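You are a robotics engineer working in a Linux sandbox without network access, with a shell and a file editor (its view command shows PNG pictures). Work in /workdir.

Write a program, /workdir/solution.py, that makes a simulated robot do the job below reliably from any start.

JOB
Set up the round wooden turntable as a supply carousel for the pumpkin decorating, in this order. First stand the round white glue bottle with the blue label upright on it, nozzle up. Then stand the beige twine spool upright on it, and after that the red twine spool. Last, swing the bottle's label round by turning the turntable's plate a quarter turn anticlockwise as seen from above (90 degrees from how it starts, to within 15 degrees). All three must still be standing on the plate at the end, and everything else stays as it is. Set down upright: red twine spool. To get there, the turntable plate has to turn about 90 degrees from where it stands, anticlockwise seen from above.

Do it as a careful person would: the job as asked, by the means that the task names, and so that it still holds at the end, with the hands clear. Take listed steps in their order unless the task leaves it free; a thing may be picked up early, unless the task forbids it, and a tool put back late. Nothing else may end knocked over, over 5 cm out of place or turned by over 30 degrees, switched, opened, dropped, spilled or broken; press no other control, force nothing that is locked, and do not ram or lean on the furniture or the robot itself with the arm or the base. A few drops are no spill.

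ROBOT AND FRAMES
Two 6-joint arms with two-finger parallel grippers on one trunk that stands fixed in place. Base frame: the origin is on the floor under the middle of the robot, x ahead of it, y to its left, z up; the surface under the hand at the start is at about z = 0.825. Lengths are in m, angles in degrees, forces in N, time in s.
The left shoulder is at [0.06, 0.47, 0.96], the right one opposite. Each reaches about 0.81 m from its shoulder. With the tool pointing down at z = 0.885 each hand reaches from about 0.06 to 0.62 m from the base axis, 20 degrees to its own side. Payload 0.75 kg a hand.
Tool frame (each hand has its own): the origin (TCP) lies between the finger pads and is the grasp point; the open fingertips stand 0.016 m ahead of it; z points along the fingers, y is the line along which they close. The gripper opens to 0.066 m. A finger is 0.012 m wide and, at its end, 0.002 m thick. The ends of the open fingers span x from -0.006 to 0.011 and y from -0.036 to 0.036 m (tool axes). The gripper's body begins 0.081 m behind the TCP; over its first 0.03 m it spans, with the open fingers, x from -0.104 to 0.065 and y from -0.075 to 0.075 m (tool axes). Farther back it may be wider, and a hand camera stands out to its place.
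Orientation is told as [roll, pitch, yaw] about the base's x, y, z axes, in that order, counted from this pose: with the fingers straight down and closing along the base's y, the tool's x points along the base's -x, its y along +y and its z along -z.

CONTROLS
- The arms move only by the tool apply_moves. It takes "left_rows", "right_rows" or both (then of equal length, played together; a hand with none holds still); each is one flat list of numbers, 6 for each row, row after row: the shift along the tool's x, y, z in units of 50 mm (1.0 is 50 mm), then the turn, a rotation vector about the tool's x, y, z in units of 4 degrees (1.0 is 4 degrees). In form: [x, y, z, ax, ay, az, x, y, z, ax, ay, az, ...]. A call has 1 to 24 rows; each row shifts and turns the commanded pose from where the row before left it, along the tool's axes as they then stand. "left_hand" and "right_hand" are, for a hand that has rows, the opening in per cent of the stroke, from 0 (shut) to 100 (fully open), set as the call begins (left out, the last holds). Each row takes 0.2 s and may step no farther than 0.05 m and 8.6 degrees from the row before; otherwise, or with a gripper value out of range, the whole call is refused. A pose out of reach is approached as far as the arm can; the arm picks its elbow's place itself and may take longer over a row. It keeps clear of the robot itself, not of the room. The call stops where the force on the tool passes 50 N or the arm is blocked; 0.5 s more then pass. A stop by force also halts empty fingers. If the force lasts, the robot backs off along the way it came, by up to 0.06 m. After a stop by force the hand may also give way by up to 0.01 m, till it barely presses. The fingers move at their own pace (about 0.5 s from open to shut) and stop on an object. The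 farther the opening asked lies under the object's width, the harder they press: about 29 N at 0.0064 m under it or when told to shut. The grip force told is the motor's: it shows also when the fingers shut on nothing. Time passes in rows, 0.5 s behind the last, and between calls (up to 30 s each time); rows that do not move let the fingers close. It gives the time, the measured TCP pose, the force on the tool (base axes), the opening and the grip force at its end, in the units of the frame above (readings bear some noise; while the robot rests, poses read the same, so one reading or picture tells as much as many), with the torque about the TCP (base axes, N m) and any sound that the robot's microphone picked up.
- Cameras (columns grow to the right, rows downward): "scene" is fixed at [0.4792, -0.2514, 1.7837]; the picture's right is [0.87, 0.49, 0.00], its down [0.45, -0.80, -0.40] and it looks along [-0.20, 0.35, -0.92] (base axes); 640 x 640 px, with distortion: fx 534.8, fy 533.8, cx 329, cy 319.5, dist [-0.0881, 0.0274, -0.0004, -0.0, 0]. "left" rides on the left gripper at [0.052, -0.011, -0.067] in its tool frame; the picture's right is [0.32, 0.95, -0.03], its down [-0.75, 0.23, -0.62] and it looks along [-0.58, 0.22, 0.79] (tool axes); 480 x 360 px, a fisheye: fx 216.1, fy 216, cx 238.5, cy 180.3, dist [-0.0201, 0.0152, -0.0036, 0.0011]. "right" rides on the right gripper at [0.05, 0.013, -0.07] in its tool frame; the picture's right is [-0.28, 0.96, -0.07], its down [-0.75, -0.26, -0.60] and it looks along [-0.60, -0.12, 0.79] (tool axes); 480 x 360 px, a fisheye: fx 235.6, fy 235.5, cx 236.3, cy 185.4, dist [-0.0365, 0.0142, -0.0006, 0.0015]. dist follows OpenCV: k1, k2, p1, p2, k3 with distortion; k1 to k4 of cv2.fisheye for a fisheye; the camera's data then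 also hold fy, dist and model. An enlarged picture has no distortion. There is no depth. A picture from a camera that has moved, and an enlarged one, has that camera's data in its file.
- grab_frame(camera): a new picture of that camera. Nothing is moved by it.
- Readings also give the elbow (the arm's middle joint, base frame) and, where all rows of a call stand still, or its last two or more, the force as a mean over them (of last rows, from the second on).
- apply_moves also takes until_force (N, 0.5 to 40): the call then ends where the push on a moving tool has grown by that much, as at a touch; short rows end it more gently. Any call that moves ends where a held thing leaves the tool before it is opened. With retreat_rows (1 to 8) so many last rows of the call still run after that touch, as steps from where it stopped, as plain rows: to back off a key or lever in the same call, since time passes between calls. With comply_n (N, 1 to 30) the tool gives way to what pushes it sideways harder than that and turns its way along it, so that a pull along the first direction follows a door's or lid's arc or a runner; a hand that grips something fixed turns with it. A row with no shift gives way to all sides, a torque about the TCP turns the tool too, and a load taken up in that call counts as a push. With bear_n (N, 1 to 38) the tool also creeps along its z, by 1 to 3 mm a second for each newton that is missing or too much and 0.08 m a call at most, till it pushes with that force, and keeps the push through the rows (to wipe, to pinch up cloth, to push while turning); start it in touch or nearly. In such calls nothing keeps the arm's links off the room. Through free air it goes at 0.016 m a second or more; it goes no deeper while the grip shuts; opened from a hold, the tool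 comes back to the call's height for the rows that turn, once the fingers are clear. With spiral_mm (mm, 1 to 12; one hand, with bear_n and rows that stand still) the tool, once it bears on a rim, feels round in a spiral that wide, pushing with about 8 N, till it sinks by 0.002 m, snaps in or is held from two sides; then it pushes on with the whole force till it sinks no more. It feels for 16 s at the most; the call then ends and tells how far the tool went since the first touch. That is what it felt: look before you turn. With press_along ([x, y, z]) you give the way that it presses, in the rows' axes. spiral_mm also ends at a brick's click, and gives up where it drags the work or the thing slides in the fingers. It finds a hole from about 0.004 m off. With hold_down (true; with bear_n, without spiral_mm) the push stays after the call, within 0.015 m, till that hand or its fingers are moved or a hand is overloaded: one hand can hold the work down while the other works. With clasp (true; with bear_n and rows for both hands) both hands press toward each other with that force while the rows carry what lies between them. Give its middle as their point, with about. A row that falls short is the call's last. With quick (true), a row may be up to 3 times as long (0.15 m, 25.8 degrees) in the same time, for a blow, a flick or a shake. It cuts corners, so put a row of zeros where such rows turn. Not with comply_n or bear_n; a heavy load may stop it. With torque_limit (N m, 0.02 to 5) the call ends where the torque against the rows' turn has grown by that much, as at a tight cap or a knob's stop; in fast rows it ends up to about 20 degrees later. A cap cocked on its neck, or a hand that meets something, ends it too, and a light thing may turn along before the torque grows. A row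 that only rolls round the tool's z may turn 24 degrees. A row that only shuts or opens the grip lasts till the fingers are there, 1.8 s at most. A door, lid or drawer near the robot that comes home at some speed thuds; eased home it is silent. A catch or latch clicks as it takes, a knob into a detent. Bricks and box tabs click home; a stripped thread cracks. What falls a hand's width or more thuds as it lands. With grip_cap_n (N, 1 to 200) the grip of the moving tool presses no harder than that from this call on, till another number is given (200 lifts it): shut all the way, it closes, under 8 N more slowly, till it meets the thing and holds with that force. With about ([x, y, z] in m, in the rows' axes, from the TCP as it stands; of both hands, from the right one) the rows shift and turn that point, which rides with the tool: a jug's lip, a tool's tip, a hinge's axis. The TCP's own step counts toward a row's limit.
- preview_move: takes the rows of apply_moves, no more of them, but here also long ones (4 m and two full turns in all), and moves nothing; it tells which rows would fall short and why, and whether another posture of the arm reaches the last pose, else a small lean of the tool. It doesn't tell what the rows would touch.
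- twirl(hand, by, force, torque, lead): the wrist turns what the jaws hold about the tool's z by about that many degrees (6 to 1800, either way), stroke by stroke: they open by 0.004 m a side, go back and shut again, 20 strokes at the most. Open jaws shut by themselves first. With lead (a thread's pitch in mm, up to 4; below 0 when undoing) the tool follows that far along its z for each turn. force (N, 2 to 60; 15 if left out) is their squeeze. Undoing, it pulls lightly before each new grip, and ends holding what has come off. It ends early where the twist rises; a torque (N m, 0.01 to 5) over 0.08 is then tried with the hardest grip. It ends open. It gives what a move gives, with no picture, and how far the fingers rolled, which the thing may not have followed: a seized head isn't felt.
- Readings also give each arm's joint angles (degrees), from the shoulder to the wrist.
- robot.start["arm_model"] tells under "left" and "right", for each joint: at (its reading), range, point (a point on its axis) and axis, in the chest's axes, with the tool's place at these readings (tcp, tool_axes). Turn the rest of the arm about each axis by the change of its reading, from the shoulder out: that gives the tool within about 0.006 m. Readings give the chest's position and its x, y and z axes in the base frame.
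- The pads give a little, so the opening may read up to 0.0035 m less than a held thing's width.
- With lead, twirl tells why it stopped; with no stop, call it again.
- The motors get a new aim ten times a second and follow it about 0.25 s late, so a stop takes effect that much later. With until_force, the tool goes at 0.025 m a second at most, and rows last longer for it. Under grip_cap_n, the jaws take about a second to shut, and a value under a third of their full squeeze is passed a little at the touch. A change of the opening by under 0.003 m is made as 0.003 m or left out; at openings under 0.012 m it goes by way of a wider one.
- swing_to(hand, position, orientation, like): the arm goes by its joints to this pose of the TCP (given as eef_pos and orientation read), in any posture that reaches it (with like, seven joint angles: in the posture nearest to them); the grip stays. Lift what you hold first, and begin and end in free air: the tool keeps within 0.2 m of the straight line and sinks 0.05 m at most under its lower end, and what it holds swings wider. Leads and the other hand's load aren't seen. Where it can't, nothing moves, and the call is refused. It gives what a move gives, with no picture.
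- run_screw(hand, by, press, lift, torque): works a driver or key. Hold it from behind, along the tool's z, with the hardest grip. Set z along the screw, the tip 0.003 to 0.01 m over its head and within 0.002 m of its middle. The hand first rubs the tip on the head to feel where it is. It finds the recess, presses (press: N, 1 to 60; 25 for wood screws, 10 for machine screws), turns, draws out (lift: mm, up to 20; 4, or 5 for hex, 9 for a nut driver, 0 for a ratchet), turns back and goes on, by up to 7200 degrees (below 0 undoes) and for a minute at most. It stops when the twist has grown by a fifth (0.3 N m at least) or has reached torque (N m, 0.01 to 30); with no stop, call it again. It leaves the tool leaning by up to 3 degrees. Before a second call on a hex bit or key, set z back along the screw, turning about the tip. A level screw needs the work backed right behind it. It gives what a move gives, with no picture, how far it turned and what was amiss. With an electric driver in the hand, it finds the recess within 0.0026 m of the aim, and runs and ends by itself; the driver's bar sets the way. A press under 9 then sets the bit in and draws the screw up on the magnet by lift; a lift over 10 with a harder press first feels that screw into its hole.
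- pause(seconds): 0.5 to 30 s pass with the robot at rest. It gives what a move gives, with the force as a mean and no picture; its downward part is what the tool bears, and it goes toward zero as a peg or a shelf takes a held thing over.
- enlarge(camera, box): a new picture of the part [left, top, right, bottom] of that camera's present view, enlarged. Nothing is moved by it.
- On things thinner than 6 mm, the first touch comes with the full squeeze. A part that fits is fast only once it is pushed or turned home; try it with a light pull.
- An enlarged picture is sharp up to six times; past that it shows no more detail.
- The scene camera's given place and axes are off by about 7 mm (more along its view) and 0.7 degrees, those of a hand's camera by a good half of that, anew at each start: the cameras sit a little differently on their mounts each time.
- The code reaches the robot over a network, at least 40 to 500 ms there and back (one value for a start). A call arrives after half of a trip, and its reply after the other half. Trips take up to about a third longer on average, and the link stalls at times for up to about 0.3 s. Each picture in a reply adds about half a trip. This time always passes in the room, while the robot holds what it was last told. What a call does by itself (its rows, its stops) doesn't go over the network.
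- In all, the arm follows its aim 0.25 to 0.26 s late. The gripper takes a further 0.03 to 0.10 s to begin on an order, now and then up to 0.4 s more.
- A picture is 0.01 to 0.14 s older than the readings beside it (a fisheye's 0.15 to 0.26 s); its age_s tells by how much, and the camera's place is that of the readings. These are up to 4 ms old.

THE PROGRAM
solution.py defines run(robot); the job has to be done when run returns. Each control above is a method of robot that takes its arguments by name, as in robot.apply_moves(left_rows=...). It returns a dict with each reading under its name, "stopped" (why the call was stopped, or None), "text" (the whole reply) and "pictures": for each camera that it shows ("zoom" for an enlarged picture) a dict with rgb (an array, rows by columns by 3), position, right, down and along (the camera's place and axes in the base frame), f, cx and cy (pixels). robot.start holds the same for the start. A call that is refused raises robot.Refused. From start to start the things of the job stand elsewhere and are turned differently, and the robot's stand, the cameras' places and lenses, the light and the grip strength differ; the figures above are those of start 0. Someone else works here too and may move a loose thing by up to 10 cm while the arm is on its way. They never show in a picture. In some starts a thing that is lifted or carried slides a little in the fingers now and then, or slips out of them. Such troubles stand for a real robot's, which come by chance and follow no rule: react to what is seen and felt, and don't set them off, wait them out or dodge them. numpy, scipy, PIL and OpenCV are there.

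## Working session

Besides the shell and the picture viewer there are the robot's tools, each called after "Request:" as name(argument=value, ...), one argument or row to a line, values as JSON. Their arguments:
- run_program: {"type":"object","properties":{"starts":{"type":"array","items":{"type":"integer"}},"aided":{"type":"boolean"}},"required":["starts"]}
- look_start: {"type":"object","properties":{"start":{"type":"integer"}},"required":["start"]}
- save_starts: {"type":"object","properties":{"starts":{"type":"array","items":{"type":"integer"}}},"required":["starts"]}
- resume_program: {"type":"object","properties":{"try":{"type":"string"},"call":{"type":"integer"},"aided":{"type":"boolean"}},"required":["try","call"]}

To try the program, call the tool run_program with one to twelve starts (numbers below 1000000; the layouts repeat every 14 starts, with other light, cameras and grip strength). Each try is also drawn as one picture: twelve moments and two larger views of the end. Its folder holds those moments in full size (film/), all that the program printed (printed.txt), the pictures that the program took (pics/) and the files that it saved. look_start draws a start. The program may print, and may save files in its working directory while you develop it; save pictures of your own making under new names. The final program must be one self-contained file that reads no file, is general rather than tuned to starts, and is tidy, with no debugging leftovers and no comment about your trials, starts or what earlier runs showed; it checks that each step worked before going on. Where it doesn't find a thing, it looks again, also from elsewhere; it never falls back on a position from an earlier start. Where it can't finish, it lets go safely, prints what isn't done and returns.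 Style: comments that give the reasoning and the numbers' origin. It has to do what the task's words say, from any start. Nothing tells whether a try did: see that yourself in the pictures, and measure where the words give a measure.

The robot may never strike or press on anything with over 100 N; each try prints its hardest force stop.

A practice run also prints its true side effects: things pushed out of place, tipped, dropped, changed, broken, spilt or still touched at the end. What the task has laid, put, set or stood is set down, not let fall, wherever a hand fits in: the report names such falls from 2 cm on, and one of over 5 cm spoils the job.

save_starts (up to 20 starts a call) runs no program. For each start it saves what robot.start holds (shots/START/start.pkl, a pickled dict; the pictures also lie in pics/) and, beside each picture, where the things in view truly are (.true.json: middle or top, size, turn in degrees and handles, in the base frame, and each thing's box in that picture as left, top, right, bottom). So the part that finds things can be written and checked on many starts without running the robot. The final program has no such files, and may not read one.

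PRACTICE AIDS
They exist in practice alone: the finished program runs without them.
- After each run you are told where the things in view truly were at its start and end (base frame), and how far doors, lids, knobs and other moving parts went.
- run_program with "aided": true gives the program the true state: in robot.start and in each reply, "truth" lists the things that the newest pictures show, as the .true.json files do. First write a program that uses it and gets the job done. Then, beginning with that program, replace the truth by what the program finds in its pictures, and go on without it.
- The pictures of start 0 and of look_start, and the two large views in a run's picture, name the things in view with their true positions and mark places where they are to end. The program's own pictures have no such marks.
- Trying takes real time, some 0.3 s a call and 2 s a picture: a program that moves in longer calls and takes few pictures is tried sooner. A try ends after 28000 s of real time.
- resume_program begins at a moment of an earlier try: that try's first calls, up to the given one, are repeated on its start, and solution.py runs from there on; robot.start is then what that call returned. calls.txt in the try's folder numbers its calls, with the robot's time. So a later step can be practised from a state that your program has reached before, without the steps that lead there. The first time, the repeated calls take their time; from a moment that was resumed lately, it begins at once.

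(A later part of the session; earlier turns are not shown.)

View /workdir/v/a.png

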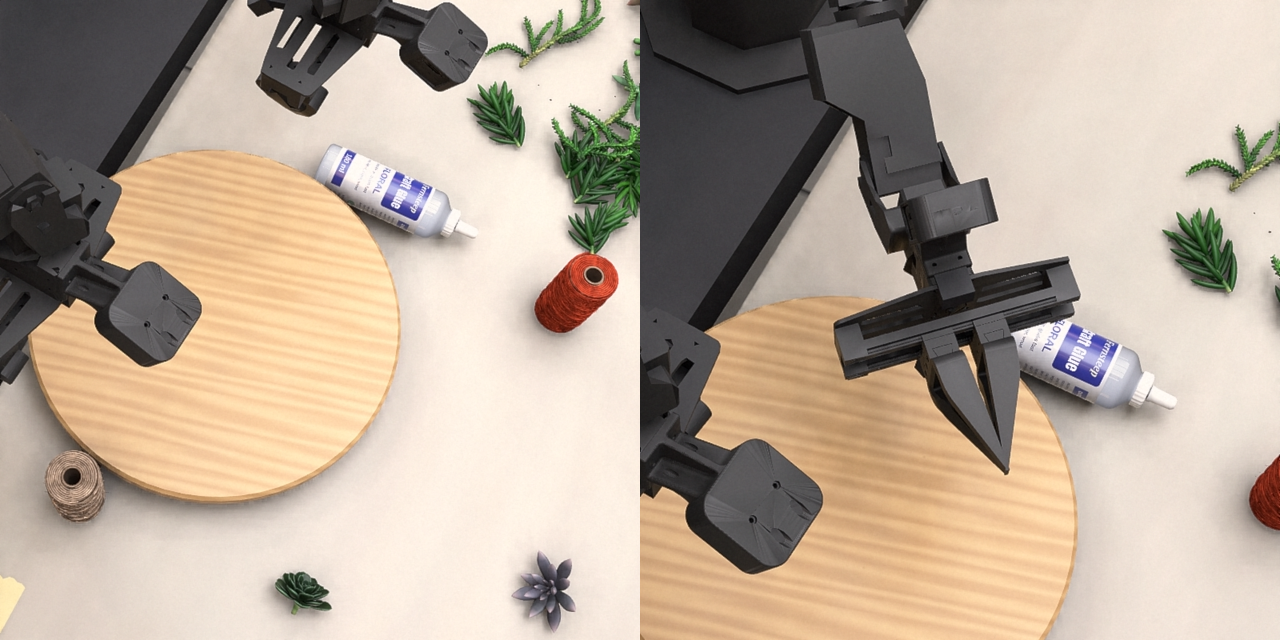

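```bash
cd /workdir && mkdir -p dev && cat > dev/tru.py <<'EOF'
"""Development aid: true camera pose from the practice boxes."""
import numpy as np, json, pickle, cv2
from scipy.spatial.transform import Rotation as Ro
from scipy.optimize import least_squares
D=np.diag([-1.,1,-1])
def proj(pic,P,R=None,t=None):
    R=np.array([pic['right'],pic['down'],pic['along']]).T if R is None else R
    t=np.array(pic['position']) if t is None else t
    c=(np.atleast_2d(P)-t)@R
    m=pic.get('model'); d=pic.get('dist')
    if m=='fisheye':
        r=np.hypot(c[:,0],c[:,1])+1e-12; th=np.arctan2(r,c[:,2]); t2=th*th
        xy=c[:,:2]*(th*(1+t2*(d[0]+t2*(d[1]+t2*(d[2]+t2*d[3]))))/r)[:,None]
    else:
        xy=c[:,:2]/c[:,2:]
        if m=='radial':
            r2=(xy**2).sum(1); xy=xy*(1+r2*(d[0]+r2*(d[1]+r2*d[4])))[:,None]
    return xy*[pic['f'],pic.get('fy',pic['f'])]+[pic['cx'],pic['cy']]
def corners(t):
    s=np.array(t['size'])/2
    C=np.array([[a,b,c] for a in(-1,1) for b in(-1,1) for c in(-1,1)])*s
    if t['tilt']>80: C=Ro.from_euler('x',-90,degrees=True).apply(C)
    return Ro.from_euler('z',t['yaw'],degrees=True).apply(C)+t['centre']
def true_pose(pic,things):
    R0=np.array([pic['right'],pic['down'],pic['along']]).T; u,_,v=np.linalg.svd(R0); R0=u@v; t0=np.array(pic['position'])
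    H,W=(360,480) if pic.get('model')=='fisheye' else (640,640)
    L=[(corners(t),np.array(t['box'],float)) for t in things if 'box' in t and 'tilt' in t and (t['tilt']<2 or 'glue' in t['name']) and min(t['box'][:2])>1 and t['box'][2]<W-2 and t['box'][3]<H-2]
    if len(L)<4: return None
    def res(x):
        R=Ro.from_rotvec(x[:3]).as_matrix()@R0; o=[]
        for C,b in L:
            u=proj(pic,C,R,t0+x[3:]); o.append(np.r_[u.min(0),u.max(0)]-b)
        return np.concatenate(o)
    s=least_squares(res,np.zeros(6),loss='soft_l1',x_scale=0.01)
    return s.x,np.median(abs(s.fun)),len(L),Ro.from_rotvec(s.x[:3]).as_matrix()@R0,t0+s.x[3:]
if __name__=='__main__':
    np.set_printoptions(precision=1,suppress=True,linewidth=170)
    for i in range(16):
        s=pickle.load(open(f'shots/{i}/start.pkl','rb'))
        for c in ['scene','left','right']:
            p=s['pictures'][c]
            o=true_pose(p,json.load(open(f'shots/{i}/pics/000_{c}.true.json'))['things'])
            if o is None: continue
            x=o[0]
            d=x[3:] if c=='scene' else x[3:]+np.cross(x[:3],s[c+'_eef_pos']-p['position'])
            print(i,c[0],np.degrees(x[:3]),d*1000,round(o[1],2),o[2],end=' | ')
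        print()
EOF
python3 dev/tru.py; grep -c box runs/004_start0/printed.txt
```

```text
0 s [0.3 6.  0.1] [102.  -30.9  22. ] 4.85 13 | 0 l [ 3.7  1.1 -3.7] [-4.9  0.5 10.8] 3.88 9 | 0 r [-8.1 -1.  -4.5] [-1.3 23.  21.5] 2.56 5 | 
1 s [-2.   1.5 -0.2] [18.6 42.1 15.7] 1.8 6 | 1 r [-6.9 -2.1 -4.8] [-3.8 40.7 22.5] 3.36 5 | 
2 s [0.8 0.5 1. ] [21.7 -9.  33.8] 4.05 9 | 2 l [-5.4  0.9 -0. ] [-23.3  20.2  12.1] 3.07 6 | 
3 s [-5.1  4.  -0.5] [67.7 74.9 54.6] 2.8 7 | 3 l [6.  3.8 0.9] [ 12.8 -48.2  30.6] 1.21 4 | 3 r [-5.9  0.2 -8.1] [-10.4  45.   21.9] 2.69 6 | 
4 s [ 2.3  4.5 -0.9] [ 56.8 -33.3   5.5] 3.93 13 | 4 l [ 1.4 -0.8 -1.1] [-23.9 -14.    0.7] 4.07 9 | 4 r [-6.5 -8.6 -0.8] [-40.   22.5   4.6] 3.53 6 | 
5 s [ 2.7  0.8 -0.2] [  7.3 -41.1  27.9] 6.85 12 | 5 l [ 2.4 -6.1  1.7] [-23.2 -11.   -0.5] 4.02 11 | 5 r [-3.6 -0.  -4.8] [-0.8 12.3 10.9] 1.98 5 | 
6 s [5.5 0.9 0.6] [   8.6 -100.8   48.4] 3.92 5 | 6 l [-2.1  0.1  1.4] [-22.5  -6.8  22.7] 2.32 11 | 
7 s [-1.4  2.6  0.3] [46.8 19.6 35.6] 2.58 14 | 7 l [ 3.2 -5.6 -0.7] [-49.5 -24.7   6.6] 3.83 9 | 7 r [-3.2 -3.9 -2.1] [-4.7 24.6 19.2] 1.28 5 | 
8 s [-1.9 -0.7 -0. ] [-16.5  37.8  33.4] 2.04 7 | 8 l [ 7.  -1.8  4.1] [  2.2 -36.2  -2.6] 1.87 4 | 8 r [-1.4  3.6 -5.6] [ 3.5 12.4 45.1] 4.44 4 | 
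9 s [ 1.2 -0.9 -0.7] [-27.5 -24.1  17.9] 2.93 7 | 9 l [-3.5 -1.7  2. ] [-15.4 -14.9   7.9] 3.02 6 | 9 r [-5.4 -0.9  1.7] [ 0.4 29.3 22.5] 1.55 4 | 
10 s [-2.4 -5.5  0. ] [-88.6  34.1  39. ] 5.17 9 | 10 l [ 0.5 -0.8  1.2] [-24.4   5.4  14.4] 3.18 10 | 10 r [-10.2  -2.8  -0.7] [-33.7  67.6  25.3] 3.36 5 | 
11 s [ 0.5 -5.   0.2] [-73.6  -0.4   4. ] 4.32 10 | 11 l [ 4.9 -2.5  4.5] [-17.7 -25.8  12.5] 3.95 9 | 
12 s [ 0.5  7.1 -0.6] [129.8   1.6  41.1] 3.26 7 | 12 l [-2.6 19.7  4.5] [ 82.6   7.7 138.2] 1.93 4 | 
13 s [-13.1   9.8  -1.1] [204.8 280.3 148.8] 3.07 8 | 13 l [ 1.6  2.  -2.4] [-3.2  0.5  3.7] 2.53 8 | 
14 s [-1.9 -3.  -0. ] [-55.3  22.8  14.8] 5.06 9 | 14 l [ 4.6  5.2 -2.8] [21.6  1.9 32.3] 2.42 10 | 14 r [-7.3  2.1 -3.2] [ 3.  14.9 27.1] 3.76 8 | 
15 s [-3.5  6.6 -0.6] [104.3  57.9  64.4] 3.47 9 | 15 l [ 3.8 27.2  4.9] [135.  -33.7  98.2] 1.14 6 | 15 r [-7.9 -1.4 -5.3] [-5.  40.  15.7] 3.72 6 | 
0
```

```bash
cd /workdir && cat > solution.py <<'EOF'
import numpy as np, pickle
from scipy.spatial.transform import Rotation as Ro
D=np.diag([-1.,1,-1])
def run(robot):
    T={t['name']:t for t in robot.start['truth']}
    log=[]; st={'r':robot.start}
    def shot(cam,tag):
        p=robot.grab_frame(camera=cam)['pictures'][cam]
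        log.append((tag,cam,p,{k:v for k,v in st['r'].items() if k not in('pictures','text')}))
    def go(h,p,tilt,yaw,tag,roll=0):
        R=Ro.from_euler('ZYZ',[yaw,-tilt,roll],degrees=True)
        try: r=robot.swing_to(hand=h,position=[float(v) for v in p],orientation=[float(v) for v in R.as_euler('xyz',degrees=True)])
        except robot.Refused as e: print(tag,'refused',e); return
        st['r']=r=robot.pause(seconds=0.5)
        print(tag,np.round((np.array(r[h+'_eef_pos'])-p)*1000,1),r[h+'_joint angles'],r[h+'_mean force'])
        if tag: shot(h,tag)
    c=np.array(T['turntable']['top']); b=np.array(T['craft glue bottle']['centre']); j=np.array(T['jute twine spool']['centre']); rd=np.array(T['red twine spool']['centre'])
    S={'left':np.array([.06,.47,.96]),'right':np.array([.06,-.47,.96])}
    hd=lambda h,p: np.degrees(np.arctan2(*(p-S[h])[[1,0]]))
    up=np.array([0,0,1.])
    go('right',[.28,-.45,1.08],0,0,''); go('left',[.28,.55,1.08],0,20,'')
    shot('scene','park')
    p=robot.enlarge(camera='scene',box=[140,140,600,600])['pictures']['zoom']; log.append(('park','zoom',p,{}))
    go('left',(b+c)/2+.22*up,20,hd('left',c),'survey')
    go('left',b+.15*up,0,0,'b15'); go('left',b+.10*up,0,0,'b10'); go('left',b+.055*up,0,0,'b5'); go('left',b+.10*up,0,0,'b10up')
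    go('left',b+.10*up,-10,0,'b10t'); go('left',b+.15*up,0,60,'b15y');go('left',b+.15*up,0,-60,'b15y')
    a=np.radians(hd('left',rd)); d=np.array([np.cos(a)*.707,np.sin(a)*.707,-.707])
    go('left',rd+.02*up-.15*d,45,hd('left',rd),'r15'); go('left',rd+.02*up-.10*d,45,hd('left',rd),'r10');go('left',rd+.02*up-.06*d,45,hd('left',rd),'r6');go('left',rd+.02*up-.15*d,45,hd('left',rd),'r15')
    go('left',c+.2*up,40,hd('left',c),'c20'); go('left',c+.12*up,40,hd('left',c),'c12'); go('left',c+.13*up,70,hd('left',c),'c13h')
    go('left',c+.2*up,40,hd('left',c),''); go('left',[.28,.55,1.08],0,20,'')
    a=np.radians(hd('right',j)); d=np.array([np.cos(a)*.5,np.sin(a)*.5,-.866])
    for k in (.2,.12,.07,.2): go('right',j+.02*up-k*d,30,hd('right',j),f'j{k}')
    go('right',c+.2*up,40,hd('right',c),'c20'); go('right',c+.12*up,40,hd('right',c),'c12')
    pickle.dump((T,log),open('log.pkl','wb'))
EOF
```

```text
(no output)
```

Request:
run_program(
  starts=[0,2,9,46],
  aided=true,
)

```text
start 0: the program ran to its end; ended at 65 s after 73 calls; force stops 0; side effects: none; picture: runs/005_start0/film.png
truly, at the start (base frame, m): craft glue bottle middle [0.457, 0.268, 0.849], turned -89.0 degrees; turntable top [0.359, 0.067, 0.868], turned 19.0 degrees; jute twine spool middle [0.331, -0.136, 0.872], turned -45.0 degrees; red twine spool middle [0.644, 0.245, 0.872], turned 83.0 degrees; turntable plate middle [0.359, 0.067, 0.858], turned to 0.0 degrees (shut 0.0, open 360.0); glue tip cap middle [0.532, 0.27, 0.849], turned -89.0 degrees; green senecio sprig middle [0.509, 0.426, 0.835], turned -85.0 degrees; houseleek rosette middle [0.544, -0.114, 0.845], turned -95.0 degrees; green senecio sprig middle [0.598, 0.416, 0.838], turned -89.0 degrees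; green senecio sprig middle [0.647, 0.346, 0.835], turned -74.0 degrees; watch chain sprig middle [0.604, 0.433, 0.845], turned -88.0 degrees; green senecio sprig middle [0.63, 0.404, 0.836], turned -89.0 degrees; green senecio sprig middle [0.664, 0.412, 0.837], turned -89.0 degrees; green senecio sprig middle [0.65, 0.449, 0.842], turned -89.0 degrees; watch chain sprig middle [0.519, 0.548, 0.832], turned -120.0 degrees; watch chain sprig middle [0.633, 0.494, 0.835], turned -88.0 degrees
truly, at the end (base frame, m): craft glue bottle middle [0.457, 0.268, 0.849], turned -89.0 degrees; turntable top [0.359, 0.067, 0.868], turned 19.0 degrees; jute twine spool middle [0.331, -0.136, 0.872], turned -45.0 degrees; red twine spool middle [0.644, 0.245, 0.872], turned 83.0 degrees; turntable plate middle [0.359, 0.067, 0.858], turned to 0.0 degrees (shut 0.0, open 360.0); houseleek rosette middle [0.544, -0.114, 0.845], turned -95.0 degrees; glue tip cap middle [0.532, 0.27, 0.849], turned -89.0 degrees; watch chain sprig middle [0.519, 0.548, 0.832], turned -120.0 degrees; green senecio sprig middle [0.509, 0.426, 0.835], turned -85.0 degrees; lilac graptoveria rosette middle [0.723, -0.01, 0.846], turned -79.0 degrees; purple aeonium rosette middle [0.546, 0.756, 0.854], turned -89.0 degrees; bronze graptosedum sprig middle [0.624, 0.653, 0.849], turned -89.0 degrees; watch chain sprig middle [0.604, 0.433, 0.845], turned -88.0 degrees; green senecio sprig middle [0.598, 0.416, 0.838], turned -89.0 degrees; green senecio sprig middle [0.647, 0.346, 0.835], turned -74.0 degrees; watch chain sprig middle [0.633, 0.494, 0.835], turned -88.0 degrees
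truly, parts that move: turntable plate turns from 0 (shut) to 360 (open) degrees: 0 at the start, 0 to 0 on the way, 0 at the end
 [ 2.2  1.3 -4.2] [5.4, -24.8, 0.0, 111.4, 0.1, 94.7, 5.2] [11.14, 2.83, 7.6]
 [ 3.3  0.8 -5.7] [-20.0, -22.3, 0.0, 109.6, 0.1, 93.6, 0.0] [12.22, 4.56, 5.11]
survey [-1.1  3.2 -6.2] [38.7, 6.9, 0.0, 81.0, 4.9, 73.8, -14.9] [-12.29, 10.56, -6.28]
b15 [-2.3 -0.1 -5. ] [27.1, 17.7, 0.0, 78.8, 0.1, 84.3, 26.7] [-16.97, 7.93, -6.04]
b10 [-0.9 -0.7 -0.8] [27.1, 19.4, 0.0, 85.2, 0.1, 75.8, 26.8] [2.02, -1.8, 6.55]
b5 [-0.9 -0.7 -0.9] [27.1, 22.2, 0.0, 89.9, 0.1, 68.3, 26.8] [2.3, -1.26, 6.41]
b10up [ -4.1   1.  -23.3] [27.1, 21.7, 0.0, 86.0, 0.0, 75.3, 26.8] [0.14, -0.43, -9.18]
b10t [-2.1  0.7 -5.7] [25.1, 25.7, 0.0, 76.8, 4.2, 87.3, 24.7] [-16.16, 7.01, -3.26]
b15y [  0.5   0.  -19.8] [26.9, 20.1, 0.0, 78.1, 0.2, 84.7, 86.6] [14.03, -6.39, -0.93]
b15y [  0.7   0.3 -19.1] [26.9, 19.8, 0.0, 78.3, 0.0, 84.4, -32.7] [14.3, -6.74, -0.32]
r15 [ -0.2  -1.1 -21.8] [21.2, 10.1, 0.0, 103.7, -0.2, 23.9, 0.0] [17.39, -6.11, -0.59]
r10 [-5.3  0.7 -8.7] [21.2, 16.6, 0.0, 99.5, -0.2, 20.2, 0.0] [-14.35, 5.11, 0.77]
r6 [-5.2  0.6 -9.4] [21.2, 23.8, 0.0, 94.2, -0.2, 18.4, 0.0] [-14.86, 5.78, 2.17]
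r15 [  1.3  -1.2 -21. ] [21.2, 10.1, 0.0, 103.7, -0.2, 23.4, 0.0] [16.49, -6.51, -3.03]
c20 [  1.1  -0.1 -25.7] [53.4, 5.3, 0.0, 94.4, -0.3, 43.5, 0.2] [1.76, -0.95, -9.31]
c12 [ 0.   1.3 -1.5] [53.5, 6.9, 0.0, 104.6, -0.6, 29.2, 0.6] [1.31, -0.2, 6.92]
c13h [  0.8  -1.2 -19.9] [53.5, 6.3, 0.0, 124.6, 0.4, -18.2, -0.7] [8.64, -13.5, -4.61]
 [  0.1  -0.7 -24.7] [53.4, 5.2, 0.0, 94.5, 0.2, 43.3, -0.1] [-0.25, -0.68, -8.92]
 [ 3.8  0.8 -5.5] [-19.7, -22.1, 0.0, 109.5, -0.2, 93.8, 0.0] [12.85, 3.65, 4.76]
j0.2 [-0.4 -0.9 -0.1] [51.0, -24.3, 0.0, 118.0, -0.2, 56.6, 0.3] [0.43, -1.37, 6.41]
j0.12 [ 0.1 -0.3  0.3] [51.0, -13.7, 0.0, 122.3, -0.2, 41.7, 0.2] [1.34, 0.47, 7.33]
j0.07 [-0.  -0.6 -0.9] [51.0, -5.6, 0.0, 123.2, -0.3, 32.9, 0.2] [0.98, -0.12, 6.64]
j0.2 [ -0.1  -0.5 -13.6] [51.0, -22.9, 0.0, 118.9, -0.3, 56.3, 0.2] [1.63, 1.24, -9.14]
c20 [ -0.2  -2.8 -11.1] [60.7, 26.8, 0.0, 60.8, 0.2, 54.0, -0.1] [-10.31, -19.33, -6.69]
c12 [ 0.3 -0.5 -3.6] [60.8, 28.1, 0.0, 73.0, 0.2, 39.7, 0.0] [2.01, 2.98, 6.95]

start 2: the program ran to its end; ended at 75 s after 63 calls; force stops 0; side effects: none; picture: runs/005_start2/film.png
truly, at the start (base frame, m): craft glue bottle middle [0.532, 0.131, 0.829], turned -95.0 degrees; turntable top [0.455, -0.071, 0.844], turned 167.0 degrees; jute twine spool middle [0.402, -0.248, 0.854], turned -45.0 degrees; red twine spool middle [0.667, 0.157, 0.854], turned 102.0 degrees; turntable plate middle [0.455, -0.071, 0.835], turned to -0.0 degrees (shut 0.0, open 360.0); glue tip cap middle [0.606, 0.124, 0.829], turned -95.0 degrees; green senecio sprig middle [0.613, 0.276, 0.816], turned -61.0 degrees; houseleek rosette middle [0.641, -0.269, 0.825], turned -71.0 degrees; green senecio sprig middle [0.685, 0.259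, 0.818], turned -95.0 degrees; watch chain sprig middle [0.693, 0.275, 0.826], turned -95.0 degrees; green senecio sprig middle [0.715, 0.244, 0.816], turned -95.0 degrees
truly, at the end (base frame, m): craft glue bottle middle [0.532, 0.131, 0.829], turned -95.0 degrees; turntable top [0.455, -0.071, 0.844], turned 167.0 degrees; jute twine spool middle [0.402, -0.248, 0.854], turned -45.0 degrees; red twine spool middle [0.667, 0.157, 0.854], turned 102.0 degrees; turntable plate middle [0.455, -0.071, 0.835], turned to -0.0 degrees (shut 0.0, open 360.0); glue tip cap middle [0.606, 0.124, 0.829], turned -95.0 degrees; houseleek rosette middle [0.641, -0.269, 0.825], turned -71.0 degrees; green senecio sprig middle [0.75, 0.141, 0.816], turned -93.0 degrees; green aeonium rosette middle [0.681, -0.363, 0.828], turned -95.0 degrees; green senecio sprig middle [0.613, 0.276, 0.816], turned -61.0 degrees; lilac graptoveria rosette middle [0.835, -0.176, 0.826], turned -52.0 degrees; green senecio sprig middle [0.685, 0.259, 0.818], turned -95.0 degrees; green senecio sprig middle [0.715, 0.244, 0.816], turned -95.0 degrees; watch chain sprig middle [0.693, 0.275, 0.826], turned -95.0 degrees
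truly, parts that move: turntable plate turns from 0 (shut) to 360 (open) degrees: -0 at the start, -0 to -0 on the way, -0 at the end
 [ 3.7  1.1 -4.3] [5.4, -24.9, 0.0, 111.4, 0.0, 94.3, 5.5] [12.35, 2.56, 5.79]
 [ 3.   0.9 -4.6] [-19.9, -22.2, 0.0, 109.4, 0.0, 93.9, -0.1] [11.59, 2.8, 6.07]
survey refused it found no way there; nothing moved
b15 refused it found no way there; nothing moved
b10 [ -1.3   1.8 -18.8] [35.6, 61.3, 0.0, 17.6, 0.0, 103.2, 35.7] [11.55, -8.22, 1.52]
b5 [ -4.    4.  -30.5] [35.6, 58.3, 0.0, 34.3, 0.0, 90.4, 35.8] [32.12, -22.45, -0.57]
b10up [-1.2  1.9 -9.3] [35.6, 59.2, 0.0, 19.8, 0.0, 102.0, 35.7] [-19.67, 14.45, -3.18]
b10t refused it found no way there; nothing moved
b15y refused it found no way there; nothing moved
b15y refused it found no way there; nothing moved
r15 [ -0.5  -0.8 -25.2] [27.4, 21.5, 0.0, 90.9, 0.0, 25.4, -0.1] [17.81, -10.39, -1.0]
r10 [ -4.9   2.2 -10.7] [27.3, 28.0, 0.0, 85.0, 0.0, 23.5, -0.1] [-16.25, 8.49, 0.43]
r6 [ -4.3   2.5 -11.5] [27.2, 35.6, 0.0, 77.8, 0.1, 23.2, -0.2] [-14.02, 7.4, 1.82]
r15 [ -0.2  -1.  -25.2] [27.4, 21.5, 0.0, 91.1, 0.0, 24.9, 0.0] [17.18, -9.7, -2.61]
c20 [  0.5   1.6 -11.6] [53.8, 42.7, 0.0, 38.0, -0.3, 60.4, -0.1] [-18.89, 27.31, -10.16]
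c12 [  1.1   1.5 -20.2] [53.8, 43.0, 0.0, 54.2, -0.5, 44.6, 0.2] [11.71, -15.27, 3.94]
c13h [ -2.3  -0.6 -33.6] [54.1, 36.1, 0.0, 83.6, 0.5, -6.5, -0.5] [12.4, -18.59, -4.96]
 [ -1.   -0.1 -12.8] [54.0, 42.9, 0.0, 38.0, -0.3, 60.3, 0.0] [-18.99, 25.16, -10.03]
 [ 3.3  0.9 -4.7] [-19.9, -22.4, 0.0, 109.5, 0.0, 93.7, -0.2] [11.94, 3.29, 6.06]
j0.2 [ 1.   0.1 -6.9] [32.9, -27.2, 0.0, 124.5, -0.1, 54.2, -0.1] [10.7, 6.72, 5.91]
j0.12 [-1.5 -0.   0.7] [33.1, -17.0, 0.0, 129.1, 0.0, 38.1, -0.1] [0.53, 0.79, 7.93]
j0.07 [-0.6  0.8  0.6] [33.1, -7.9, 0.0, 129.5, 0.1, 28.6, -0.1] [0.97, 0.66, 7.39]
j0.2 [ -0.8  -1.1 -13.2] [32.9, -27.1, 0.0, 125.5, 0.0, 53.7, 0.0] [2.88, 0.1, -10.05]
c20 [-1.3 -3.7 -9.7] [45.1, 15.3, 0.0, 82.9, 0.1, 43.4, -0.2] [-12.31, -12.9, -4.18]
c12 [ 0.7 -1.2 -2.5] [45.1, 19.1, 0.0, 92.1, 0.3, 29.5, -0.4] [2.74, 2.03, 6.87]

start 9: the program ran to its end; ended at 83 s after 73 calls; force stops 0; side effects: none; picture: runs/005_start9/film.png
truly, at the start (base frame, m): craft glue bottle middle [0.487, 0.255, 0.768], turned -94.0 degrees; turntable top [0.353, 0.099, 0.785], turned -90.0 degrees; jute twine spool middle [0.324, -0.126, 0.791], turned -34.0 degrees; red twine spool middle [0.701, 0.202, 0.791], turned -2.0 degrees; turntable plate middle [0.353, 0.099, 0.776], turned to -0.0 degrees (shut 0.0, open 360.0); houseleek rosette middle [0.5, -0.102, 0.764], turned -92.0 degrees; glue tip cap middle [0.555, 0.251, 0.768], turned -94.0 degrees; green senecio sprig middle [0.574, 0.347, 0.755], turned -107.0 degrees; green aeonium rosette middle [0.566, -0.21, 0.767], turned -136.0 degrees
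truly, at the end (base frame, m): craft glue bottle middle [0.487, 0.255, 0.768], turned -94.0 degrees; turntable top [0.353, 0.099, 0.785], turned -90.0 degrees; jute twine spool middle [0.324, -0.126, 0.791], turned -34.0 degrees; red twine spool middle [0.701, 0.202, 0.791], turned -2.0 degrees; turntable plate middle [0.353, 0.099, 0.776], turned to -0.0 degrees (shut 0.0, open 360.0); houseleek rosette middle [0.5, -0.102, 0.764], turned -92.0 degrees; glue tip cap middle [0.555, 0.251, 0.768], turned -94.0 degrees; green senecio sprig middle [0.574, 0.347, 0.755], turned -107.0 degrees; lilac graptoveria rosette middle [0.704, 0.013, 0.765], turned -53.0 degrees; green aeonium rosette middle [0.566, -0.21, 0.767], turned -136.0 degrees; green senecio sprig middle [0.679, 0.3, 0.755], turned -111.0 degrees; green senecio sprig middle [0.624, 0.375, 0.758], turned -94.0 degrees; green senecio sprig middle [0.652, 0.362, 0.756], turned -94.0 degrees; watch chain sprig middle [0.631, 0.389, 0.764], turned -93.0 degrees; watch chain sprig middle [0.583, 0.487, 0.752], turned -46.0 degrees
truly, parts that move: turntable plate turns from 0 (shut) to 360 (open) degrees: -0 at the start, -0 to -0 on the way, -0 at the end
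 [ 1.5  1.1 -5.4] [5.5, -24.7, 0.0, 111.5, -0.1, 94.8, 5.4] [11.35, 2.71, 6.98]
 [ 2.7  0.8 -5. ] [-19.9, -22.2, 0.0, 109.4, 0.0, 94.1, -0.2] [10.65, 3.11, 4.02]
survey [-2.8  4.5 -6.6] [36.8, 8.8, 0.0, 94.4, 5.8, 58.8, -16.8] [-11.4, 9.47, -2.48]
b15 [-3.6  0.4 -6. ] [26.8, 27.4, 0.0, 79.6, 0.2, 74.0, 26.4] [-16.52, 8.02, -2.04]
b10 [-1.5 -0.6 -1.1] [26.8, 30.6, 0.0, 83.3, 0.1, 66.5, 26.4] [2.82, -2.3, 5.79]
b5 [-1.3 -0.6 -1.8] [26.8, 34.7, 0.0, 85.7, 0.1, 60.1, 26.4] [2.92, -1.9, 5.41]
b10up [ -8.1   2.7 -24.9] [26.8, 33.0, 0.0, 84.0, 0.1, 66.1, 26.5] [-0.98, 0.19, -8.68]
b10t [-3.7  0.7 -5.7] [25.2, 36.8, 0.0, 73.8, 4.0, 79.3, 24.1] [-18.43, 8.28, -0.3]
b15y [ -2.3   1.8 -20.9] [26.6, 29.6, 0.0, 78.7, 0.2, 74.3, 86.3] [19.79, -9.11, -0.76]
b15y [ -2.5   2.3 -20.5] [26.6, 29.5, 0.0, 79.0, 0.0, 74.2, -33.2] [5.06, -2.27, -5.48]
r15 [ -3.9  -0.3 -26.5] [22.8, 28.6, 0.0, 92.7, 0.7, 16.9, -0.9] [17.66, -7.79, -4.22]
r10 [-5.8  0.2 -9.6] [22.8, 35.6, 0.0, 84.9, 0.5, 16.2, -0.7] [-15.59, 6.29, 3.44]
r6 [-5.2  0.1 -9. ] [22.8, 43.3, 0.0, 76.4, 0.5, 16.7, -0.6] [-18.31, 6.91, 2.95]
r15 [ -2.2  -0.6 -26.5] [22.8, 28.7, 0.0, 92.6, 0.6, 16.4, -0.7] [16.61, -7.2, -6.55]
c20 [  1.5  -0.2 -16.6] [51.6, 4.0, 0.0, 111.5, 0.1, 26.6, 0.0] [10.53, -11.54, -2.74]
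c12 [ 0.2  1.1 -0.8] [51.6, 9.9, 0.0, 118.7, 0.3, 11.9, -0.2] [2.09, -1.24, 6.83]
c13h [ 0.6  0.4 -2.3] [51.5, 13.5, 0.0, 134.8, -0.2, -37.6, 0.1] [3.44, -2.31, 6.28]
 [ -1.1   3.4 -21.7] [51.5, 3.9, 0.0, 112.4, 0.1, 26.6, -0.3] [0.76, 0.59, -9.73]
 [ 1.1 -0.4 -9.4] [-19.8, -22.3, 0.0, 110.4, 0.0, 93.7, 0.1] [2.33, -0.87, -8.57]
j0.2 [-0.3 -1.2  0.2] [52.4, -20.2, 0.0, 130.5, 0.1, 39.9, -0.1] [0.93, -1.62, 7.35]
j0.12 [-0.2 -1.1 -0.5] [52.4, -5.4, 0.0, 131.4, 0.0, 24.4, -0.1] [1.03, -1.47, 7.3]
j0.07 [-3.4 -4.8 -4.2] [52.4, 4.7, 0.0, 130.2, 0.1, 16.2, -0.2] [-6.14, -9.43, 4.03]
j0.2 [ 1.5  0.2 -8.8] [52.4, -18.6, 0.0, 130.6, -0.1, 39.3, 0.0] [9.5, 10.43, -1.45]
c20 [ 0.4 -2.7 -9.3] [62.6, 33.7, 0.0, 65.1, 0.0, 42.4, 0.0] [-9.37, -20.18, -3.46]
c12 [ 0.6 -1.5 -4.3] [62.6, 37.9, 0.0, 72.5, -0.1, 30.4, 0.0] [1.81, 1.52, 6.4]

start 46: the program ran to its end; ended at 90 s after 73 calls; force stops 0; side effects: none; picture: runs/005_start46/film.png
truly, at the start (base frame, m): craft glue bottle middle [0.483, 0.306, 0.737], turned -84.0 degrees; turntable top [0.45, 0.107, 0.751], turned -103.0 degrees; jute twine spool middle [0.476, -0.08, 0.756], turned 163.0 degrees; red twine spool middle [0.646, 0.293, 0.756], turned -123.0 degrees; turntable plate middle [0.45, 0.107, 0.743], turned to 0.0 degrees (shut 0.0, open 360.0); glue tip cap middle [0.549, 0.313, 0.737], turned -84.0 degrees; green senecio sprig middle [0.56, 0.432, 0.725], turned -84.0 degrees; houseleek rosette middle [0.602, -0.067, 0.733], turned -128.0 degrees; green senecio sprig middle [0.595, 0.445, 0.727], turned -84.0 degrees; watch chain sprig middle [0.599, 0.46, 0.733], turned -84.0 degrees; watch chain sprig middle [0.531, 0.523, 0.722], turned -100.0 degrees; green senecio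 sprig middle [0.624, 0.437, 0.725], turned -84.0 degrees; green senecio sprig middle [0.654, 0.364, 0.725], turned -91.0 degrees; green senecio sprig middle [0.638, 0.478, 0.73], turned -84.0 degrees; watch chain sprig middle [0.62, 0.516, 0.725], turned -84.0 degrees; green senecio sprig middle [0.653, 0.447, 0.726], turned -84.0 degrees
truly, at the end (base frame, m): craft glue bottle middle [0.483, 0.306, 0.737], turned -84.0 degrees; turntable top [0.45, 0.107, 0.751], turned -103.0 degrees; jute twine spool middle [0.476, -0.08, 0.756], turned 163.0 degrees; red twine spool middle [0.646, 0.293, 0.756], turned -123.0 degrees; turntable plate middle [0.45, 0.107, 0.743], turned to 0.0 degrees (shut 0.0, open 360.0); glue tip cap middle [0.549, 0.313, 0.737], turned -84.0 degrees; houseleek rosette middle [0.602, -0.067, 0.733], turned -128.0 degrees; lilac graptoveria rosette middle [0.727, 0.084, 0.734], turned -54.0 degrees; green senecio sprig middle [0.654, 0.364, 0.725], turned -91.0 degrees; green senecio sprig middle [0.56, 0.432, 0.725], turned -84.0 degrees; green aeonium rosette middle [0.752, -0.073, 0.736], turned -77.0 degrees; green senecio sprig middle [0.595, 0.445, 0.727], turned -84.0 degrees; green senecio sprig middle [0.624, 0.437, 0.725], turned -84.0 degrees; watch chain sprig middle [0.599, 0.46, 0.733], turned -84.0 degrees; green senecio sprig middle [0.653, 0.447, 0.726], turned -84.0 degrees; cupped echeveria rosette middle [0.838, 0.208, 0.741], turned -93.0 degrees
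truly, parts that move: turntable plate turns from 0 (shut) to 360 (open) degrees: 0 at the start, 0 to 0 on the way, 0 at the end
 [ 3.2  1.3 -4.7] [5.3, -24.8, 0.0, 111.4, 0.1, 94.5, 5.1] [11.27, 2.67, 4.54]
 [ 4.   0.1 -4.8] [-19.5, -22.2, 0.0, 109.4, -0.2, 93.8, 0.4] [11.27, 2.4, 4.07]
survey [-2.8  3.6 -6.9] [31.1, 14.2, 0.0, 93.2, 4.8, 54.5, -13.7] [-11.56, 8.21, -0.93]
b15 [-3.8  0.  -5. ] [21.4, 24.9, 0.0, 89.8, 0.1, 66.2, 20.9] [-14.2, 4.5, -0.42]
b10 [-1.1 -1.3 -1.6] [21.4, 29.4, 0.0, 92.1, 0.1, 59.0, 20.9] [2.07, -1.58, 5.28]
b5 [-1.1 -1.1 -1.6] [21.4, 34.3, 0.0, 93.7, 0.1, 52.5, 20.9] [2.4, -1.45, 5.35]
b10up [ -9.4   1.9 -22.6] [21.4, 31.6, 0.0, 93.0, 0.1, 58.4, 20.9] [-0.76, -0.33, -8.94]
b10t [-4.5  0.3 -5.6] [20.0, 34.9, 0.0, 83.7, 3.3, 71.4, 18.5] [-15.71, 4.91, 0.93]
b15y [ -3.2   2.2 -19.3] [21.0, 27.2, 0.0, 89.1, 0.1, 66.4, 80.9] [17.73, -5.66, -2.96]
b15y [ -3.3   2.3 -19.2] [21.1, 27.0, 0.0, 89.3, 0.0, 66.1, -38.5] [17.33, -6.39, -2.91]
r15 [ -4.4   0.2 -20.3] [16.9, 19.6, 0.0, 116.0, -1.6, 2.0, 1.5] [12.17, -3.64, -6.62]
r10 [-5.5  2.2 -7.4] [16.8, 27.1, 0.0, 109.2, -2.1, 0.0, 2.0] [-11.11, 3.32, 5.5]
r6 [-5.9  1.4 -7.9] [16.8, 34.7, 0.0, 102.0, -0.9, -0.4, 0.9] [-11.81, 3.9, 5.84]
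r15 [ -3.3   0.1 -19.8] [16.9, 19.6, 0.0, 115.9, -2.3, 1.6, 2.3] [12.93, -4.3, -8.39]
c20 [ -1.9   4.7 -27. ] [42.6, 17.2, 0.0, 101.8, 0.9, 24.1, -1.0] [1.0, 0.91, -8.99]
c12 [ 0.5  1.9 -2.7] [42.7, 23.1, 0.0, 106.1, 1.3, 11.3, -1.3] [2.04, -1.38, 6.22]
c13h [-1.2 -0.3 -2.7] [43.1, 26.3, 0.0, 121.7, 0.0, -37.4, -0.2] [1.77, -3.02, 6.27]
 [ -3.2   3.2 -27.1] [43.0, 17.2, 0.0, 102.0, -0.4, 23.7, 0.4] [0.06, -0.61, -9.28]
 [ 3.5  0.6 -5.1] [-19.7, -22.3, 0.0, 109.5, -0.1, 93.8, 0.0] [11.73, 2.5, 4.28]
j0.2 [-3.1 -3.9 -6.3] [43.1, 7.7, 0.0, 108.2, 0.1, 35.4, -0.2] [-8.19, -9.59, 0.64]
j0.12 [-4.1 -4.  -7. ] [43.1, 20.9, 0.0, 103.9, 0.1, 26.7, -0.2] [-9.69, -9.28, 2.78]
j0.07 [-5.  -4.1 -6.7] [43.2, 29.3, 0.0, 99.2, 0.1, 22.9, -0.2] [-10.19, -9.53, 4.01]
j0.2 [  0.5  -0.5 -17.8] [43.1, 9.9, 0.0, 107.3, -0.1, 35.0, 0.0] [11.65, 10.88, -3.51]
c20 [  0.2  -2.5 -11.3] [55.8, 50.6, 0.0, 41.2, 0.0, 49.5, 0.0] [-17.29, -26.33, -3.54]
c12 [-0.1 -2.2 -6. ] [55.9, 53.6, 0.0, 49.9, -0.1, 37.4, 0.0] [3.47, 3.88, 5.31]
```

```bash
cd /workdir && python3 -c "
import pickle,cv2,numpy as np
rows=[]
for s,idx in [(0,[2,4,5,12]),(0,[15,16,18,19]),(46,[2,5,18,20])]:
    T,log=pickle.load(open(f'runs/005_start{s}/log.pkl','rb'))
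    ims=[]
    for i in idx:
        im=log[i][2]['rgb'][:,:,::-1].copy(); cv2.putText(im,f'{s} {log[i][0]}',(5,20),0,0.6,(0,200,255),2); ims.append(im)
    rows.append(np.hstack(ims))
cv2.imwrite('v/a.png',np.vstack(rows))
T,log=pickle.load(open(f'runs/005_start2/log.pkl','rb'))
print([(l[0],l[1],round(float((l[2]['rgb'].min(2)>=250).mean()),2)) for l in log[:3]])
T,log=pickle.load(open(f'runs/005_start46/log.pkl','rb'))
print([(l[0],l[1],round(float((l[2]['rgb'].min(2)>=250).mean()),2)) for l in log])
"
```

```text
[('park', 'scene', 0.61), ('park', 'zoom', 0.79), ('b10', 'left', 0.0)]
[('park', 'scene', 0.0), ('park', 'zoom', 0.0), ('survey', 'left', 0.0), ('b15', 'left', 0.0), ('b10', 'left', 0.05), ('b5', 'left', 0.05), ('b10up', 'left', 0.07), ('b10t', 'left', 0.03), ('b15y', 'left', 0.08), ('b15y', 'left', 0.0), ('r15', 'left', 0.0), ('r10', 'left', 0.1), ('r6', 'left', 0.12), ('r15', 'left', 0.02), ('c20', 'left', 0.05), ('c12', 'left', 0.0), ('c13h', 'left', 0.0), ('j0.2', 'right', 0.23), ('j0.12', 'right', 0.22), ('j0.07', 'right', 0.05), ('j0.2', 'right', 0.19), ('c20', 'right', 0.03), ('c12', 'right', 0.1)]
```

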